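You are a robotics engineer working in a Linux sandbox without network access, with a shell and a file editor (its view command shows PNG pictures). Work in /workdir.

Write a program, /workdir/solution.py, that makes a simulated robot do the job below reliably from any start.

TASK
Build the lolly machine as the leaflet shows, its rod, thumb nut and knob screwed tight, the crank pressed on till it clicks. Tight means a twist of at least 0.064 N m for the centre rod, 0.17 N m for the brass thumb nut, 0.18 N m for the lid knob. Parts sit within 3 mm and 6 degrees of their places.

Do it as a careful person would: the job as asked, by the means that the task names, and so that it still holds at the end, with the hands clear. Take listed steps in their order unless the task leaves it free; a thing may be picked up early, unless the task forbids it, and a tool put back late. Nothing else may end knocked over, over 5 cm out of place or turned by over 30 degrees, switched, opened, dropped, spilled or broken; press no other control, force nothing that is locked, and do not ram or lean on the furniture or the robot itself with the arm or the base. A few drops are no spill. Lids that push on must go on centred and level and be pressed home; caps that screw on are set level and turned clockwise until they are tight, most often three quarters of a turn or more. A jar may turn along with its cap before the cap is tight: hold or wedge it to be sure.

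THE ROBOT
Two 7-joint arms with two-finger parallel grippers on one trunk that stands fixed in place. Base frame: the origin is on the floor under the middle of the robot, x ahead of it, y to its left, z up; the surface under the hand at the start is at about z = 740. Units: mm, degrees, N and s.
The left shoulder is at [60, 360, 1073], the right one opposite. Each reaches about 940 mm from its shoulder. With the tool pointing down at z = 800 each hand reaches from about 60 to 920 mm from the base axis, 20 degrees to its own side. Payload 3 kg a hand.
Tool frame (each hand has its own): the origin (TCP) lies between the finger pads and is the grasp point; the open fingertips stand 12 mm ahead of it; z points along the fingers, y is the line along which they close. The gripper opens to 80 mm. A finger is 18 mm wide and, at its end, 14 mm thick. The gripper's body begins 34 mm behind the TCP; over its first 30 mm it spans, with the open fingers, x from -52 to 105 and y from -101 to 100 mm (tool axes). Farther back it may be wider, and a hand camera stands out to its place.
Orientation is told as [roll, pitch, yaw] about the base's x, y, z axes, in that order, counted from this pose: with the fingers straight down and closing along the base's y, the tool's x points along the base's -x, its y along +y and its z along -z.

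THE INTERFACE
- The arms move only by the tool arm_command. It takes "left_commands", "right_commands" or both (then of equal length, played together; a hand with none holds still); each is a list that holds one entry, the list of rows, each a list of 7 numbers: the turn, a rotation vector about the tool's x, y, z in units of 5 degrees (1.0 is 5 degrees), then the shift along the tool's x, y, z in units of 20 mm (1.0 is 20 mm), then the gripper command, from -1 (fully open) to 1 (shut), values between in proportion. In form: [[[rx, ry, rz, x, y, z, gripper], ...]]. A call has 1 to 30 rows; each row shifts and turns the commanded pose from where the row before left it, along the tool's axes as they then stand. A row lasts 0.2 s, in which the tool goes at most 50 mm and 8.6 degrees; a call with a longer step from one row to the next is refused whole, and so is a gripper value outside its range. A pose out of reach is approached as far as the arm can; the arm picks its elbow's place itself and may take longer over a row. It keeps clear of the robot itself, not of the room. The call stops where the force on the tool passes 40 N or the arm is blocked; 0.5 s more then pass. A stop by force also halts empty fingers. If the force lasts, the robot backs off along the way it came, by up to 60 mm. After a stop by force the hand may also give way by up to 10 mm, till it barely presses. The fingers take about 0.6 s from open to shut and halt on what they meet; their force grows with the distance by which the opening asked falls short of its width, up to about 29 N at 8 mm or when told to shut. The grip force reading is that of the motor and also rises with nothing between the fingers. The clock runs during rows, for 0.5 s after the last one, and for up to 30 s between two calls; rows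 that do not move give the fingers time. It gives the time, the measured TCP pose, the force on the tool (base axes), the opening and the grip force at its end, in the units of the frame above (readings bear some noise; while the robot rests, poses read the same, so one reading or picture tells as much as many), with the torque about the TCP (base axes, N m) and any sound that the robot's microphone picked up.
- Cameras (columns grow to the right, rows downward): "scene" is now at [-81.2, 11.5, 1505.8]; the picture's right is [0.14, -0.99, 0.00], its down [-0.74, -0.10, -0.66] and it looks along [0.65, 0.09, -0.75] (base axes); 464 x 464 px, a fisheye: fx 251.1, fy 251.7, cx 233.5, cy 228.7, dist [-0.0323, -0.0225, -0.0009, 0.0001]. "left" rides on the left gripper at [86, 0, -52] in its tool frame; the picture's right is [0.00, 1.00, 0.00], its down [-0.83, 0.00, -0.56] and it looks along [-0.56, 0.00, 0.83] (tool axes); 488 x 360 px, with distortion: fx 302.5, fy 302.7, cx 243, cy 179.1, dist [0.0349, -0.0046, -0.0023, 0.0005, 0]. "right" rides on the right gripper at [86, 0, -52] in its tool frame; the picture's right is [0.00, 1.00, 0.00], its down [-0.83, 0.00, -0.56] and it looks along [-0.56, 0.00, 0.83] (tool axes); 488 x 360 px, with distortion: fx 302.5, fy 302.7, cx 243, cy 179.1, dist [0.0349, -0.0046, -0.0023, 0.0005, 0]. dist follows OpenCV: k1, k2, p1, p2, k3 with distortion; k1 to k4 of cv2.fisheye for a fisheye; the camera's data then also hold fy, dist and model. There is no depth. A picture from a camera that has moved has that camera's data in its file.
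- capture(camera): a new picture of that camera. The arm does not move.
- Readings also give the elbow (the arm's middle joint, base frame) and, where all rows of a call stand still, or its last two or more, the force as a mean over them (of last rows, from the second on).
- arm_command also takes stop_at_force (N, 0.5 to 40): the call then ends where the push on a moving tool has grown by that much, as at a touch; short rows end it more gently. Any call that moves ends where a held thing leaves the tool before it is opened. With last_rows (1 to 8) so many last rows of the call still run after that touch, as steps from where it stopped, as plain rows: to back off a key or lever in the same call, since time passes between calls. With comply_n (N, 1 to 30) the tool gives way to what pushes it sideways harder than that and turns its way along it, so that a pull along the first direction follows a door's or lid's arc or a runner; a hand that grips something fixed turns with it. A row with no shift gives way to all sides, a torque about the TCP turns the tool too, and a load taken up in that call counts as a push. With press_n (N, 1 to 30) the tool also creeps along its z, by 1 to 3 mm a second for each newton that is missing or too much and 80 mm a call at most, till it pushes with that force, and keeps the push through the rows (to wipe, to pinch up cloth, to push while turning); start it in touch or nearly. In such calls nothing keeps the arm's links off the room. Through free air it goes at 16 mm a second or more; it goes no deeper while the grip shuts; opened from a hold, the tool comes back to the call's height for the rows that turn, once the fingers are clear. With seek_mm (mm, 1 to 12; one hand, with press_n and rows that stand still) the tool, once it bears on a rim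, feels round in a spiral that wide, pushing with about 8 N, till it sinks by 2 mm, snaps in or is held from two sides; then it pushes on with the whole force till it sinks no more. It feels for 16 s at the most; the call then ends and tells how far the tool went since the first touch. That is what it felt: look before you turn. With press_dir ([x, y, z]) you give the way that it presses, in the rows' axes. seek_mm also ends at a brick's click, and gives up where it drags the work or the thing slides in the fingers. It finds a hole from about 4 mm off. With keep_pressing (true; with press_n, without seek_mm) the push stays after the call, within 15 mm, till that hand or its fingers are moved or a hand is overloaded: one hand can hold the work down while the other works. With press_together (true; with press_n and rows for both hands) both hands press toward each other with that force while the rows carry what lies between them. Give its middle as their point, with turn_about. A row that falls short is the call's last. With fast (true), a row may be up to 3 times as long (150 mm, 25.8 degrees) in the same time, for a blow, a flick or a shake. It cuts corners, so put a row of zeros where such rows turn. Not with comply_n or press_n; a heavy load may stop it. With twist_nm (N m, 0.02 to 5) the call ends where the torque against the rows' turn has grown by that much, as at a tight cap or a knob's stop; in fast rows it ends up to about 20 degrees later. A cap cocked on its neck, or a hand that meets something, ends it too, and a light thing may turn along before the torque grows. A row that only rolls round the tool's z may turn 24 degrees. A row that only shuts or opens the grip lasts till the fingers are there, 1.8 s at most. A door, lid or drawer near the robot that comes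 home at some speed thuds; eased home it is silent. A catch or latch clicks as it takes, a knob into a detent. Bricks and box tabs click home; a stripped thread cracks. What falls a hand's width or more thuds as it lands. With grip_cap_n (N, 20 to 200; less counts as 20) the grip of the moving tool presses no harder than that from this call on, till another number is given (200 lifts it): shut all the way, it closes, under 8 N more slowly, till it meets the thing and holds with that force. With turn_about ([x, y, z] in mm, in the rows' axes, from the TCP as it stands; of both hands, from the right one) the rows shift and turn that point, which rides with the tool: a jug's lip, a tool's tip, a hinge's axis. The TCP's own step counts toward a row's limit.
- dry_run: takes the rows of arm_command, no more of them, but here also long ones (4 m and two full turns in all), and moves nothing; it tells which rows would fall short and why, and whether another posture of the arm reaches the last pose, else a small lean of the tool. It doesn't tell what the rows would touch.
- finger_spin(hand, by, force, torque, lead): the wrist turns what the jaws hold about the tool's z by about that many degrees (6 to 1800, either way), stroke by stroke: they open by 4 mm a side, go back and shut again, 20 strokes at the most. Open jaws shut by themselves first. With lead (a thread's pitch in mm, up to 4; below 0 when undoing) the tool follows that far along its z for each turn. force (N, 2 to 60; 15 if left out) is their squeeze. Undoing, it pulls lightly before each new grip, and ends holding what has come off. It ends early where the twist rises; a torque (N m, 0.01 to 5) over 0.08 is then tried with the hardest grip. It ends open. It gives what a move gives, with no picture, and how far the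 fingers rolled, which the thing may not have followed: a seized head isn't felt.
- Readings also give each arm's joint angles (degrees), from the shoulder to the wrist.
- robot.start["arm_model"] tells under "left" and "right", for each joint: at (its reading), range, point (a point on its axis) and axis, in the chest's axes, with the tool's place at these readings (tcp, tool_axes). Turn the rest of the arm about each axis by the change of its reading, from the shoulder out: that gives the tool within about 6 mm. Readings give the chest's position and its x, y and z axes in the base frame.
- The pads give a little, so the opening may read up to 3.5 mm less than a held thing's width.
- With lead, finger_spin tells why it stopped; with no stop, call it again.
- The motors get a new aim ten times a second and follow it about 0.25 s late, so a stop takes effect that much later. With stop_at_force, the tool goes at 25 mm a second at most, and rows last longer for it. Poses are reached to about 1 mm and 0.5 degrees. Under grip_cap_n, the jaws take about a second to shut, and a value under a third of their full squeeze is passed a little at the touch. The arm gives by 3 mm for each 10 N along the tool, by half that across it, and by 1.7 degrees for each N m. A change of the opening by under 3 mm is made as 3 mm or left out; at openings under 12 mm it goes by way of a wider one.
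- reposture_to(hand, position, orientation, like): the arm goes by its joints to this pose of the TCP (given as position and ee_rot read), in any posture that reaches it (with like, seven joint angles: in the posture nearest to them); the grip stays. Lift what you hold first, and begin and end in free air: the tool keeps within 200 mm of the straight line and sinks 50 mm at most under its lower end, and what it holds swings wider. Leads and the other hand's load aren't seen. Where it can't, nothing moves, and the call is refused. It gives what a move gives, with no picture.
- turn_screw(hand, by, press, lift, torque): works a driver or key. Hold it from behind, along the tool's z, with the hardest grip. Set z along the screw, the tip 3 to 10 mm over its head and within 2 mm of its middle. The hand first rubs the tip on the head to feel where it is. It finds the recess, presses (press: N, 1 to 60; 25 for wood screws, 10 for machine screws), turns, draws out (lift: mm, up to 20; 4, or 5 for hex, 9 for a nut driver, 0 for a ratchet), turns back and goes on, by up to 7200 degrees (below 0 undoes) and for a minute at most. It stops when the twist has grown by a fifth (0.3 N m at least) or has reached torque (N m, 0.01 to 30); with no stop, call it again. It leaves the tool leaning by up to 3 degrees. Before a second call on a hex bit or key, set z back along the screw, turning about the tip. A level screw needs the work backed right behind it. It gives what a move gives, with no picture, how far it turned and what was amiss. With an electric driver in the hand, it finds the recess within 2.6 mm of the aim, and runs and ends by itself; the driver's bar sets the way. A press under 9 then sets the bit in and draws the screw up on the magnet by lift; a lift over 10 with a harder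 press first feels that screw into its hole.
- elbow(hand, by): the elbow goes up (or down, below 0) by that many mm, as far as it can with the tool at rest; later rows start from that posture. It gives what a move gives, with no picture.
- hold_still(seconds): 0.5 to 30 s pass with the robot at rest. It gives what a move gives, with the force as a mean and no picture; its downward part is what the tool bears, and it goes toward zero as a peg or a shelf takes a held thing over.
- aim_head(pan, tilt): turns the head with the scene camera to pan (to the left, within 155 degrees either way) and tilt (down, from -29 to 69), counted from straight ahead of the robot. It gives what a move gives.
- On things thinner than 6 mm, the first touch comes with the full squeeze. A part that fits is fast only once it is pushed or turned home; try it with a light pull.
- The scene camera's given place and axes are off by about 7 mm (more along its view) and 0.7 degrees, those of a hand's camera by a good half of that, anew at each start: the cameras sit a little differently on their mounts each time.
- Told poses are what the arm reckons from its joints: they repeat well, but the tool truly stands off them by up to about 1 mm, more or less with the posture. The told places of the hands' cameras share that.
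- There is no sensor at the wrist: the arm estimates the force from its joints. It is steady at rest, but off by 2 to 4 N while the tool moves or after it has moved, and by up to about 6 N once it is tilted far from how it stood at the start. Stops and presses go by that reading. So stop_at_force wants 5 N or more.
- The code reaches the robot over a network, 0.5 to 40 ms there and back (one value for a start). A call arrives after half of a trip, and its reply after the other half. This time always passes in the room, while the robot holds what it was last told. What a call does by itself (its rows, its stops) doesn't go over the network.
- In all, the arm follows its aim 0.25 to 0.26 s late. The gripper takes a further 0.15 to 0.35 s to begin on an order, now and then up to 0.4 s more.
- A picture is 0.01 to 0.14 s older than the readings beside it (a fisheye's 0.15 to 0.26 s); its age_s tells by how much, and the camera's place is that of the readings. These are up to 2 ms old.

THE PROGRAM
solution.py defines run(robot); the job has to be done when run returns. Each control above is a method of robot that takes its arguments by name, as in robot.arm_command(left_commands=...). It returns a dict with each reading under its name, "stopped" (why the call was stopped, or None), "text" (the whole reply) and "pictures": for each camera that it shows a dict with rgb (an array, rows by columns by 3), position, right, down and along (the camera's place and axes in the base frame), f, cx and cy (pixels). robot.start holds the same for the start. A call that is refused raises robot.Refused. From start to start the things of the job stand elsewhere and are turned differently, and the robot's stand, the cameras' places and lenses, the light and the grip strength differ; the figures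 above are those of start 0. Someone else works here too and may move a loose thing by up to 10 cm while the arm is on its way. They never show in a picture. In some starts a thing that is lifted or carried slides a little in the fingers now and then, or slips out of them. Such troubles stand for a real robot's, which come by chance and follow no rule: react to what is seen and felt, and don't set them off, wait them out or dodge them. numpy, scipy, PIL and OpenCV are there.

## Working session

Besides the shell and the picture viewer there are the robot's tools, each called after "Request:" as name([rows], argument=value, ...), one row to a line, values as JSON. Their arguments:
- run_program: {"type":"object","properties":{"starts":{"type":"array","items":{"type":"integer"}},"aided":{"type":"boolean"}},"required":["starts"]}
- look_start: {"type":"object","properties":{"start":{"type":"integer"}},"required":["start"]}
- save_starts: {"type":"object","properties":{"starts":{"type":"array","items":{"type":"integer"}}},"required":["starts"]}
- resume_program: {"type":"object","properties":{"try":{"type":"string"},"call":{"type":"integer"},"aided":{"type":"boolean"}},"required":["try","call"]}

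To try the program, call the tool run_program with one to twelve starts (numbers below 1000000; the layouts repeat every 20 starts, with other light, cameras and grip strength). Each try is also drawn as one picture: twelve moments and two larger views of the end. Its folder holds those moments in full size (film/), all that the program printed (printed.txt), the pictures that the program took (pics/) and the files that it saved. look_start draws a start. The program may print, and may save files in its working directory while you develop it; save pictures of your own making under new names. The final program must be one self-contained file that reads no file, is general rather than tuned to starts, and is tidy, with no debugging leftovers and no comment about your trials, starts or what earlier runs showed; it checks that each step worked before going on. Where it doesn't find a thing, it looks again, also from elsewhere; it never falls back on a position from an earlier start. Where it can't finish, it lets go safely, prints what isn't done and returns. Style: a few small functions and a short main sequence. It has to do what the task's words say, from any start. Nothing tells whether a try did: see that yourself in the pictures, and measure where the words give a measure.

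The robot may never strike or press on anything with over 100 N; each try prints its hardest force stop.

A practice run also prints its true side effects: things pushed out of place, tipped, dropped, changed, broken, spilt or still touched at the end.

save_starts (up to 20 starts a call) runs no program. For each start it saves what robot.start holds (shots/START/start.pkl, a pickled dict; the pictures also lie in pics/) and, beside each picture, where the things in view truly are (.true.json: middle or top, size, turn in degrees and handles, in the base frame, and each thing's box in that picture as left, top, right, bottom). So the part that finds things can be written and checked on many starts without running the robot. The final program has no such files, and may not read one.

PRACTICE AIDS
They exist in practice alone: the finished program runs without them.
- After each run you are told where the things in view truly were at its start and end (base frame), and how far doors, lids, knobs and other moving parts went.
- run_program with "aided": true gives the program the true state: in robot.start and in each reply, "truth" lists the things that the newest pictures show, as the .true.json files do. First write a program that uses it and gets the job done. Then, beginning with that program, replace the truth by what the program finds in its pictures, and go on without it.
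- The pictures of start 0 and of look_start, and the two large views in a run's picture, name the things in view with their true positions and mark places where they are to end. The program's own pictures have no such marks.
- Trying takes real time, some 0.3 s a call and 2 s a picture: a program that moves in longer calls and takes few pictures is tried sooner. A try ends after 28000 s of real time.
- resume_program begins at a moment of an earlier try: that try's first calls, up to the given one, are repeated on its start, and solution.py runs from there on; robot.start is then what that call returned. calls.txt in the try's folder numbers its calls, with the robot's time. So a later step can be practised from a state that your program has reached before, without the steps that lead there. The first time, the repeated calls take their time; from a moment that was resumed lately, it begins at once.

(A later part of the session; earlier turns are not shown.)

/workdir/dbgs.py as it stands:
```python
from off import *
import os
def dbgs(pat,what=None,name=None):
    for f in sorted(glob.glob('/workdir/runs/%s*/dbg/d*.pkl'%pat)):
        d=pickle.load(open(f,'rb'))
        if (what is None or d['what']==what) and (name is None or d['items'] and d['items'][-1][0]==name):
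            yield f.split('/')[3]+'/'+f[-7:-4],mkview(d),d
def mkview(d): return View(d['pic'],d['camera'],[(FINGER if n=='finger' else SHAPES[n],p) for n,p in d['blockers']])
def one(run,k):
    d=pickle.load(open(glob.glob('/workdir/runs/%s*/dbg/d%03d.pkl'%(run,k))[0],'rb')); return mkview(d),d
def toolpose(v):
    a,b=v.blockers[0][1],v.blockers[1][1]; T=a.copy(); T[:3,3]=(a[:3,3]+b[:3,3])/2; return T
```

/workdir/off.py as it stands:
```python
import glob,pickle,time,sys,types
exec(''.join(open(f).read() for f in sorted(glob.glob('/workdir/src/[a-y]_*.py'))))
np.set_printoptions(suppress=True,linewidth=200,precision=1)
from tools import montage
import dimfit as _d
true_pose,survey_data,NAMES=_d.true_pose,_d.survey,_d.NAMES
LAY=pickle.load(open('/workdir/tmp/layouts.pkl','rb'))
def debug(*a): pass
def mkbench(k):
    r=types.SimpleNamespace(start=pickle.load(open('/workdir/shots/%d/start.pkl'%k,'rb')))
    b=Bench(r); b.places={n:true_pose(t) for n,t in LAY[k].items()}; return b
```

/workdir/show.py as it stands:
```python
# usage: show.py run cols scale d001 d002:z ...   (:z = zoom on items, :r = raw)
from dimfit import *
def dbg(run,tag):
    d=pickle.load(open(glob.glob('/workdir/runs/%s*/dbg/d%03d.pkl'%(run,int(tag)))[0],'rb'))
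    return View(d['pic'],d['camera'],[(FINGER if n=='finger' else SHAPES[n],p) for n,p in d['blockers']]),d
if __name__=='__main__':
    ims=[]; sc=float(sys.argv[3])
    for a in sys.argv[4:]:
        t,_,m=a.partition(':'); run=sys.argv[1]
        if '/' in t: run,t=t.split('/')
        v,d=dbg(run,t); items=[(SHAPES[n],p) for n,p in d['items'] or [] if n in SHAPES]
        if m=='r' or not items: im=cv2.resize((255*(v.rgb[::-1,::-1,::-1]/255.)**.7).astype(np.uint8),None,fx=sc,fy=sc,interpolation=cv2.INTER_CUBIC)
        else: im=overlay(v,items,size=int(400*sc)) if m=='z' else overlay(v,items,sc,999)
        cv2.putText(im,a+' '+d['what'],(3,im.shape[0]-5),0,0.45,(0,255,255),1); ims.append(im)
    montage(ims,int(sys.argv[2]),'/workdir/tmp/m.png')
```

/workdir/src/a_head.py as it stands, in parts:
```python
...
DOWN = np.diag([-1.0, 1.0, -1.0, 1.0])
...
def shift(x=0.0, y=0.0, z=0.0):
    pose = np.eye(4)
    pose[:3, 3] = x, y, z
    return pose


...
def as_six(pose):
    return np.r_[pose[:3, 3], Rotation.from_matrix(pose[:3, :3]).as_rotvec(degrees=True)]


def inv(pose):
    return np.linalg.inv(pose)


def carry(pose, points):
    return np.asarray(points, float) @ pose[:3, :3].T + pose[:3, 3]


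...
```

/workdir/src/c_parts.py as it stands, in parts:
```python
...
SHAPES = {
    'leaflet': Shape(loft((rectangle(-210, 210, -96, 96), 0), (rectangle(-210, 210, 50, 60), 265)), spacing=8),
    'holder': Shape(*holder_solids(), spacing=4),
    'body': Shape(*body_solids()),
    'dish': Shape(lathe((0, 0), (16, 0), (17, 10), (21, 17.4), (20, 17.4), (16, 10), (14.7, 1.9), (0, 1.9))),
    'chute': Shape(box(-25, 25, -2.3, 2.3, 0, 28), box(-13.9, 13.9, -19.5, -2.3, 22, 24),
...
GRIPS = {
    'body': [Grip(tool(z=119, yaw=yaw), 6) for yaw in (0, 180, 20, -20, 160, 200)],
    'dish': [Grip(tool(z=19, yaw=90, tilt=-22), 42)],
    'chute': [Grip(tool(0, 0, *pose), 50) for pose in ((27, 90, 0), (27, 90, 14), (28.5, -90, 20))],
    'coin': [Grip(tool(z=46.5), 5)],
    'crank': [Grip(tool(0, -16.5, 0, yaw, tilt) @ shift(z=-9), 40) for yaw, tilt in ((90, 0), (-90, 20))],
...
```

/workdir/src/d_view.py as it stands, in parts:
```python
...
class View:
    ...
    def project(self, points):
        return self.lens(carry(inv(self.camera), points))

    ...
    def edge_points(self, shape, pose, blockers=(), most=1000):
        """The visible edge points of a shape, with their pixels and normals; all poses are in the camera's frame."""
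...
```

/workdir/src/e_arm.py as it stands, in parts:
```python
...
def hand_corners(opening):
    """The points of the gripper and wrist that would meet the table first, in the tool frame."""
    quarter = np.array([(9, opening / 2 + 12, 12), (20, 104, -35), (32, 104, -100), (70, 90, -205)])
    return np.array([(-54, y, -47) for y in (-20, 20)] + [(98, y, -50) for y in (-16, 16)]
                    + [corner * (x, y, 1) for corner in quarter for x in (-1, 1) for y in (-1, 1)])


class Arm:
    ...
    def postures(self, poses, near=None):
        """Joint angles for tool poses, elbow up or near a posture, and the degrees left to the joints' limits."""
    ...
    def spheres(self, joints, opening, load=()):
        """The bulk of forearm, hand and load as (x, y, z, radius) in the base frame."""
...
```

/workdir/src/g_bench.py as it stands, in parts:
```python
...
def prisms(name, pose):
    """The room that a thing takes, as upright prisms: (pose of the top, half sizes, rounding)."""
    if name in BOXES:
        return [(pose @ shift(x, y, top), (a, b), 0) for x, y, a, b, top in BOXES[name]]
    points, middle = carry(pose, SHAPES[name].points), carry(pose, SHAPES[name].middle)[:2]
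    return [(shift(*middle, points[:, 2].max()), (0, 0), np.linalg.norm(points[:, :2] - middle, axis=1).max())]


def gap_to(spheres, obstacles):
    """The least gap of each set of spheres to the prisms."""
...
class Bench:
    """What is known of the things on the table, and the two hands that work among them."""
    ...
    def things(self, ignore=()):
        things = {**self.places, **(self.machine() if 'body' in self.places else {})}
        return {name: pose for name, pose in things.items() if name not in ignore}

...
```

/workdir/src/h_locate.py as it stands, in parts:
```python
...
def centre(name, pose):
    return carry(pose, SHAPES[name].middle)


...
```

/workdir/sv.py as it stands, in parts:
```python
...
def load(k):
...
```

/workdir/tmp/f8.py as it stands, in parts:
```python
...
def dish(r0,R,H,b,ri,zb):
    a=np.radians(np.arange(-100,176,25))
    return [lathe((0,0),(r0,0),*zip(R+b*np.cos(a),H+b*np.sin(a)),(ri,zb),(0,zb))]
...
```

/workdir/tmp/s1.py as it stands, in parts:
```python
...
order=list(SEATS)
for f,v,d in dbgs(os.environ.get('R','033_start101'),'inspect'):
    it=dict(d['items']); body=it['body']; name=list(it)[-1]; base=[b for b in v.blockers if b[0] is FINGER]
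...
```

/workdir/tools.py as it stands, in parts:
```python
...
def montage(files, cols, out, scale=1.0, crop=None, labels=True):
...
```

```bash
cd /workdir && ./lr 036 127 136 200; ./lr 036 484 553 170 | grep -v TOUCH; python3 show.py 036 4 0.9 85:z 86:z 88:z 89 90:z 91 035_start110/8 10:r
```

```text
[127 186s] not ready chute  True -0.29 [0.   0.28 0.96] ('left', np.float64(4.348747115207942), np.float64(43.71680552686365))
[131 194s] measure chute d010 [-0.5   0.92 -0.27  0.   -0.   -0.01] 0.65 0.65 []
[134 197s] measure chute d011 [ 0.05 -0.03 -0.    0.   -0.02 -0.06] 0.66 0.62 []
[135 198s]    > arm_command stopped in row 2 (left hand): TOUCH
[135 198s] TROUBLE something is in the way of the chute  [0. 0. 0.]
[136 198s] NOW chute [638.0, 326.0, 752.0] -82.0 16 @ 136
[484 623s] plan rod  left 8.25 46.66 0
[488 629s] measure rod d083 [ 1.98 -0.54  0.   -0.04 -1.23  0.  ] 0.71 0.71 []
[491 632s] measure rod d084 [ 0.82  0.08 -0.02  0.05 -0.35 -0.  ] 0.69 0.66 []
[494 635s] gripped rod  7.6 7.5 [-0.1 -0.3  1.6]
[496 636s] load rod d085 [ 0.08  0.11  0.01 -0.19 -0.   -0.06] 0.61 0.58 7.6 
[501 646s] load rod d086 [ 0.   -0.4   0.07  0.1  -0.24  0.  ] 0.68 0.69 7.6 
[501 646s] machine  d087 [-0.05 -0.21  0.17] 0.66
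[502 647s] fed rod  [-0.19  0.01 20.13] [-0.4  0.4 -0.5] 0
[505 648s] load rod d088 [-0.   -0.03 -0.08  0.04 -0.08  0.  ] 0.68 0.68 7.6 
[505 648s] machine  d089 [-0.04  0.02  0.08] 0.65
[514 656s] fed rod  [-0.12 -0.34 12.25] [ 0.3 -0.3  1.2] 0
[517 657s] load rod d090 [ 0.    0.03  0.01 -0.06  0.    0.  ] 0.63 0.64 7.6 
[517 657s] machine  d091 [ 0.26 -0.   -0.16] 0.63
[526 664s] fed rod  [-0.13 -0.02 12.16] [0.1 1.2 0.2] 0
[532 669s] fed rod  [-0.7   0.43 12.06] [0.8 0.5 0.3] 1
[536 672s] fed rod  [-0.34  0.05 11.96] [0.6 0.3 0.7] 2
[540 676s] fed rod  [ 0.43  0.86 11.96] [-0.1  0.6  0.8] 3
[546 681s] fed rod  [-1.4  -0.03 11.86] [ 1.2 -0.7  0.4] 4
[552 686s] fed rod  [ 1.52 -1.54 -0.14] [-0.4  0.6 -0.5] 5
[553 706s]    > finger_spin heard: thud | fingers rolled: 200.0 | strokes: 2 | stopped: the grip shut on nothing
[553 706s] spun rod  [  1.1    0.5   -2.84  -0.49   0.8  -35.6 ] -20.0
```

View /workdir/tmp/m.png

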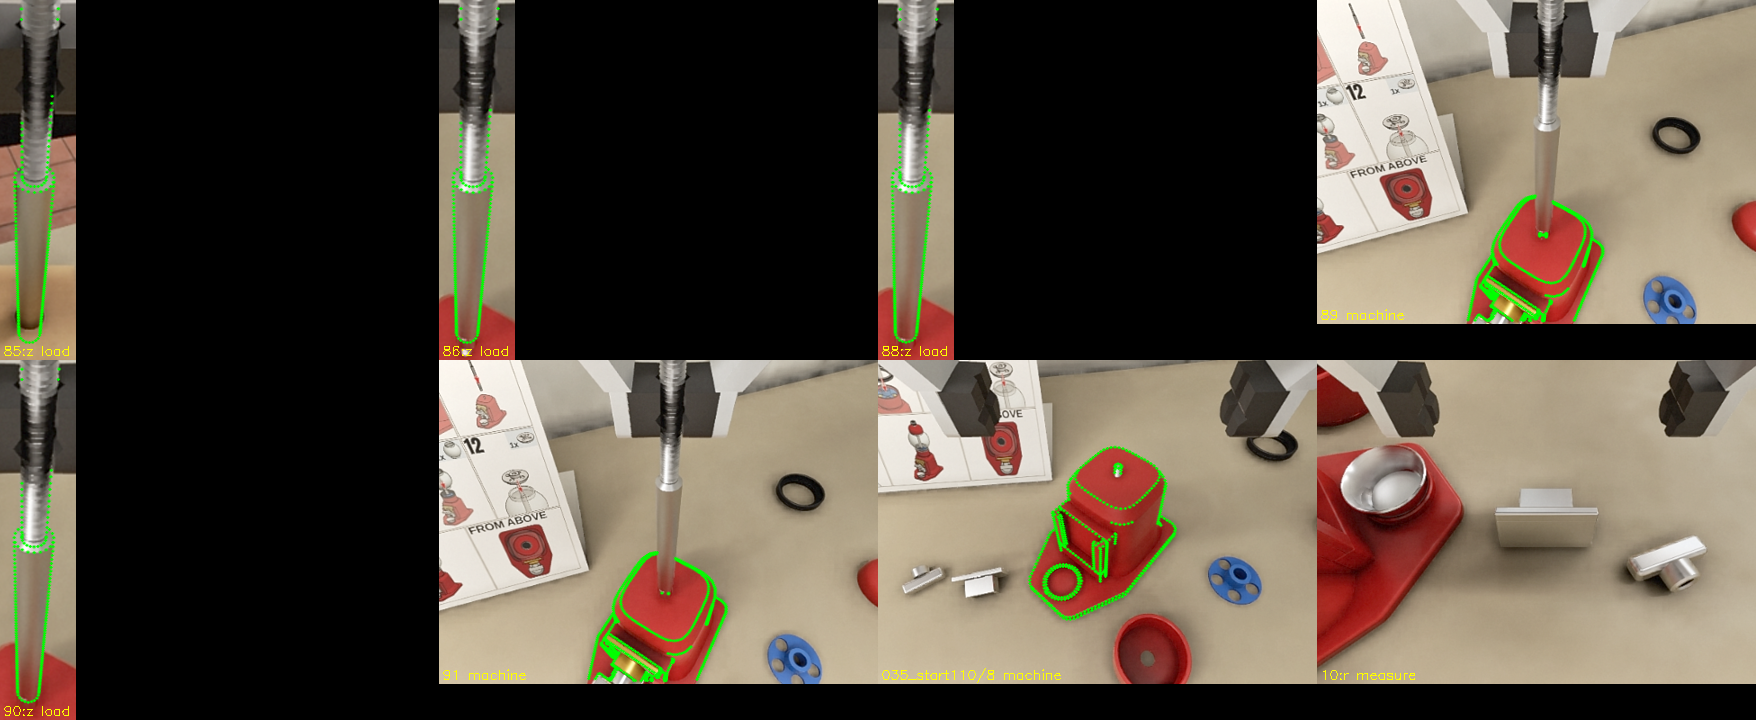

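View /workdir/runs/036_start110/film.png

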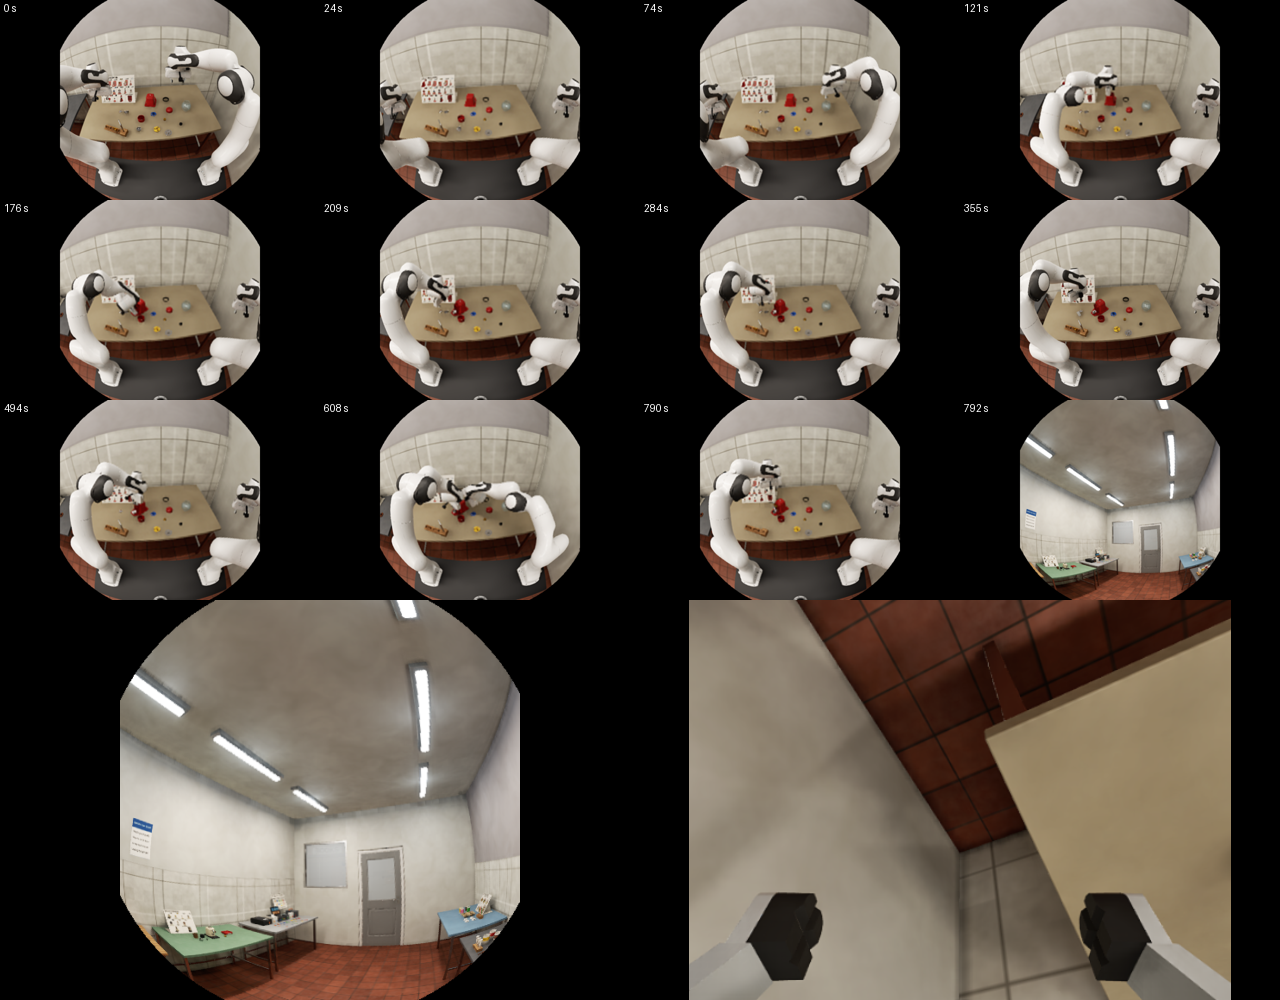

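```bash
cd /workdir && cat > tmp/z.py <<'E'
from dbgs import *
ims=[]
for run,ks in (('036',(86,88,90)),('033_start101',(44,46)),('034_start106',(53,))):
  for k in ks:
    v,d=one(run,k); v2,d2=one(run,k+1); P=d['items'][0][1]; B=d2['items'][0][1]
    c=v.project(carry(B,(0,0,116))).astype(int); s=7; r=24
    im=(255*(v.rgb[c[1]-r:c[1]+r,c[0]-r:c[0]+r,::-1]/255.)**.7).astype(np.uint8); im=cv2.resize(im,None,fx=s,fy=s,interpolation=cv2.INTER_CUBIC); raw=im.copy()
    for sh,p,col in ((SHAPES['rod'],P,(0,255,0)),(SHAPES['body'],B,(255,255,0))):
        for u in (v.edge_points(sh,inv(v.camera)@p)[1]-c+r+.5)*s-.5: cv2.circle(im,(int(u[0]),int(u[1])),1,col,-1)
    ims.append(np.ascontiguousarray(np.r_[im,raw][::-1,::-1]))
    T=toolpose(v); print(run,k,'true-est centre',carry(inv(T),d['truth']['rod']['centre'])-centre('rod',inv(T)@P),d['truth']['rod']['tilt'],'body',carry(inv(T),d['truth']['body']['centre'])-carry(inv(T)@B,(0,-27,58.5)),'tool tilt',as_six(inv(T)@P@GRIPS['rod'][0].pose))
montage(ims,6,'tmp/m.png')
E
OMP_NUM_THREADS=1 python3 - < tmp/z.py; sed -n 545,554p runs/036*/calls.txt | cut -c1-200;  ./lr 036 505 553 | grep TOUCH
```

```text
036 86 true-est centre [1.19 0.62 0.23] 2 body [0.01 0.86 0.5 ] tool tilt [ 0.07 -0.19 -0.03 -0.02 -0.22  0.17]
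036 88 true-est centre [1.23 0.72 0.15] 2 body [0.04 0.87 0.5 ] tool tilt [ 0.07 -0.22  0.05 -0.06 -0.3   0.17]
036 90 true-est centre [ 1.81  0.61 -0.13] 2 body [-0.06  1.03  0.5 ] tool tilt [ 0.07 -0.19  0.04  0.   -0.3   0.17]
033_start101 44 true-est centre [0.25 0.41 0.31] 1 body [0.5  1.63 0.51] tool tilt [-0.98 -0.06 -0.    0.15  0.85 -0.02]
033_start101 46 true-est centre [ 0.53  1.04 -0.19] 0 body [0.45 1.71 0.49] tool tilt [-0.89 -0.04 -0.01  0.16  0.43 -0.03]
034_start106 53 true-est centre [-0.79 -0.28  0.62] 0 body [-1.52 -0.45  0.52] tool tilt [-0.23 -0.24  0.   -0.22  0.59  0.03]
545 679.5 s arm_command
546 680.6 s arm_command
547 681.3 s arm_command
548 682.1 s arm_command
549 682.8 s arm_command
550 683.5 s arm_command
551 684.2 s arm_command
552 685.5 s arm_command
553 706.4 s finger_spin
554 707.5 s arm_command
[514 656s]    > arm_command stopped in row 5 (left hand): TOUCH
[526 664s]    > arm_command stopped in row 3 (left hand): TOUCH
[532 669s]    > arm_command stopped in row 3 (left hand): TOUCH
[536 672s]    > arm_command stopped in row 3 (left hand): TOUCH
[540 676s]    > arm_command stopped in row 3 (left hand): TOUCH
[546 681s]    > arm_command stopped in row 3 (left hand): TOUCH
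```

View /workdir/tmp/m.png

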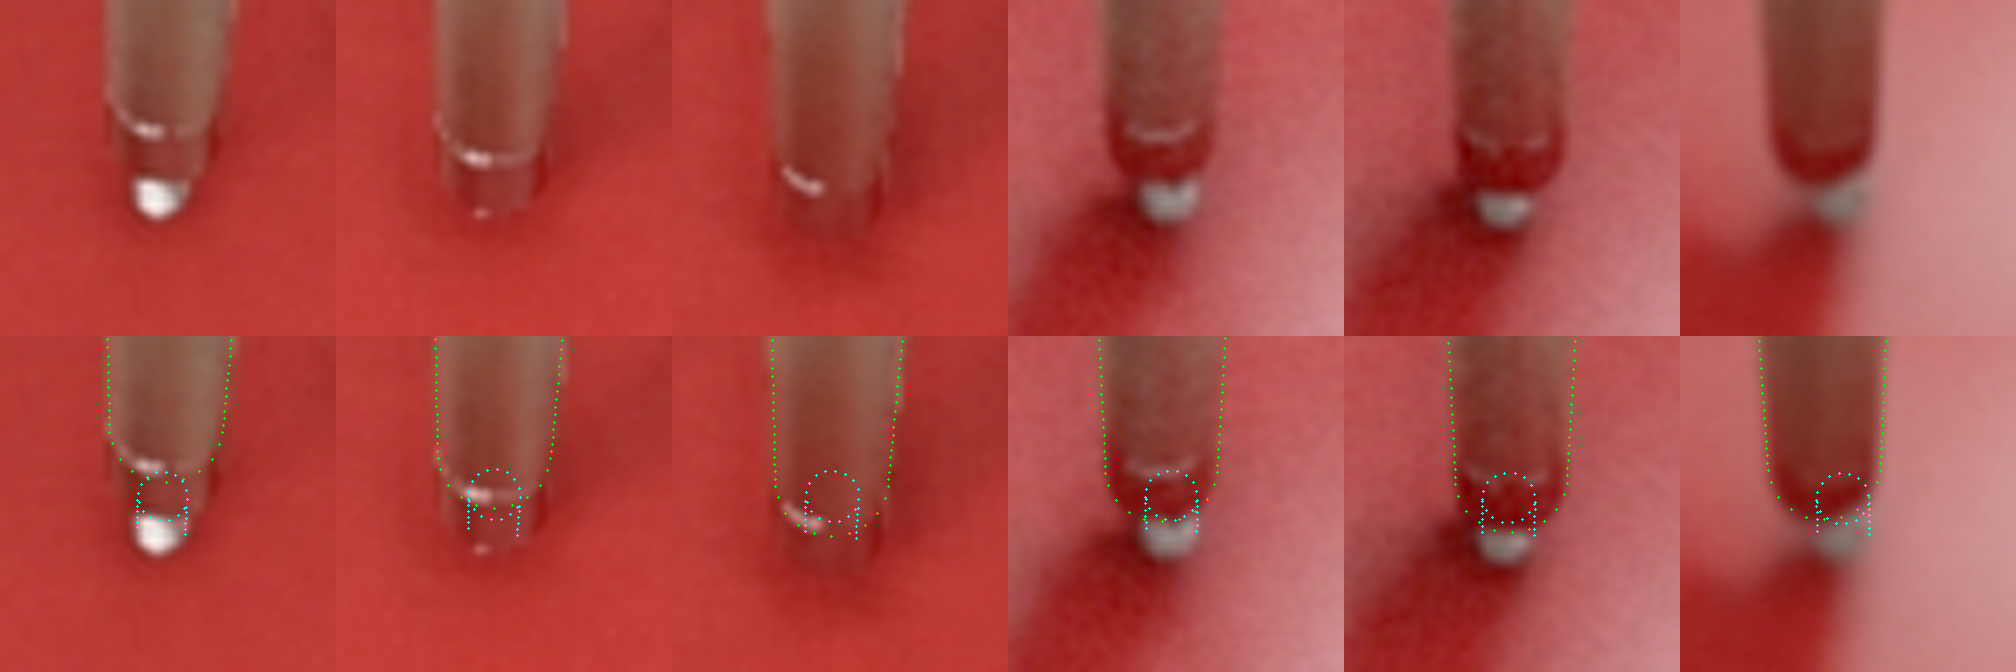

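```bash
cd /workdir && cat > tmp/z.py <<'E'
from dbgs import *
S=pickle.load(open('runs/036_start110/dish.pkl','rb')); b=Bench(types.SimpleNamespace(start=S['start'])); b.__dict__.update(S['bench'])
print('leaflet est',as_six(b.places['leaflet']))
last=None
for f,v,d in dbgs('036'):
    t=d['truth'].get('leaflet'); tb=d['truth']['body']
    s=(t and (t['centre'],t['yaw']),tb['centre'],tb['yaw'])
    if s!=last: print(f,d['what'],s,t and t['call'],tb['call'])
    last=s
for k in (11,):
    v,d=one('036',k); T=shift(z=-25)@toolpose(v); h=b.hands[0]; j,sl=h.postures([T]); print(as_six(T@DOWN),T[:3,2],j,sl,'grip',as_six(inv(d['items'][0][1])@T@DOWN))
    sp=h.spheres(j,62)
    for n,p in b.things().items():
        g=[gap_to(sp[:,i:i+1],prisms(n,p))[0] for i in range(sp.shape[1])]
        if min(g)<30: print(n,min(g),np.argmin(g),sp[0,np.argmin(g)])
    print('lowest',carry(T,hand_corners(62))[:,2].min())
E
OMP_NUM_THREADS=1 python3 - < tmp/z.py; ./lr 036 202 256 150 | grep -E "gripped|set down|>|tight"
```

```text
leaflet est [882.17 465.54 740.02   0.     0.   -88.95]
036_start110/001 measure (None, [676.0, 199.0, 798.0], -135.0) None 94
036_start110/004 load (([882.0, 468.0, 873.0], -89.0), [676.0, 199.0, 798.0], -135.0) 110 110
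036_start110/063 machine (([882.0, 468.0, 873.0], -89.0), [676.0, 200.0, 798.0], -135.0) 388 388
036_start110/072 machine (([882.0, 468.0, 873.0], -89.0), [680.0, 198.0, 798.0], -136.0) 433 433
036_start110/081 machine (([882.0, 468.0, 873.0], -89.0), [681.0, 199.0, 798.0], -136.0) 483 483
036_start110/092 machine (([888.0, 469.0, 873.0], -87.0), [681.0, 199.0, 798.0], -136.0) 559 559
[ 629.5   324.4   755.2    15.09    1.4  -171.04] [ 0.17  0.03 -0.98] [[   5.27   35.34   -2.1   126.34   -7.12    8.56 -161.08]] [41.56] grip [  0.07 -16.23  19.82  -4.81  -4.45 -89.8 ]
chute -0.3836572754513128 0 [635.53 286.89 752.12  10.  ]
crank 8.888041025580677 10 [620.76 369.57 767.17  11.  ]
body -4.359763195250991 0 [635.53 286.89 752.12  10.  ]
dish 5.6372649970616955 1 [634.09 278.54 766.86  11.  ]
lowest 741.6599613116481
[215 305s] gripped chute  27.6 27.8 [-0.3 -0.4  0.6]
[224 318s]    > arm_command stopped in row 6 (left hand): TOUCH
[224 318s] set down chute  [ 0.66 -1.31 -1.21  0.11  0.02  0.09] [-0.3 -0.8  0.9]
[251 350s] gripped chute  49.5 50 [ 0.3 -0.5  1.1]
[255 355s]    > arm_command heard: thud | stopped in row 12 (left hand): the held thing left the tool; the commanded pose is now the measured one
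```

```bash
cd /workdir && ls src && wc -l src/*
```

```text
a_head.py
b_shape.py
c_parts.py
d_view.py
e_arm.py
f_hand.py
g_bench.py
h_locate.py
i_find.py
j_plan.py
k_handle.py
l_build.py
   95 src/a_head.py
  120 src/b_shape.py
  111 src/c_parts.py
  165 src/d_view.py
   77 src/e_arm.py
  110 src/f_hand.py
  114 src/g_bench.py
  130 src/h_locate.py
  119 src/i_find.py
  145 src/j_plan.py
   87 src/k_handle.py
  272 src/l_build.py
 1545 total
```

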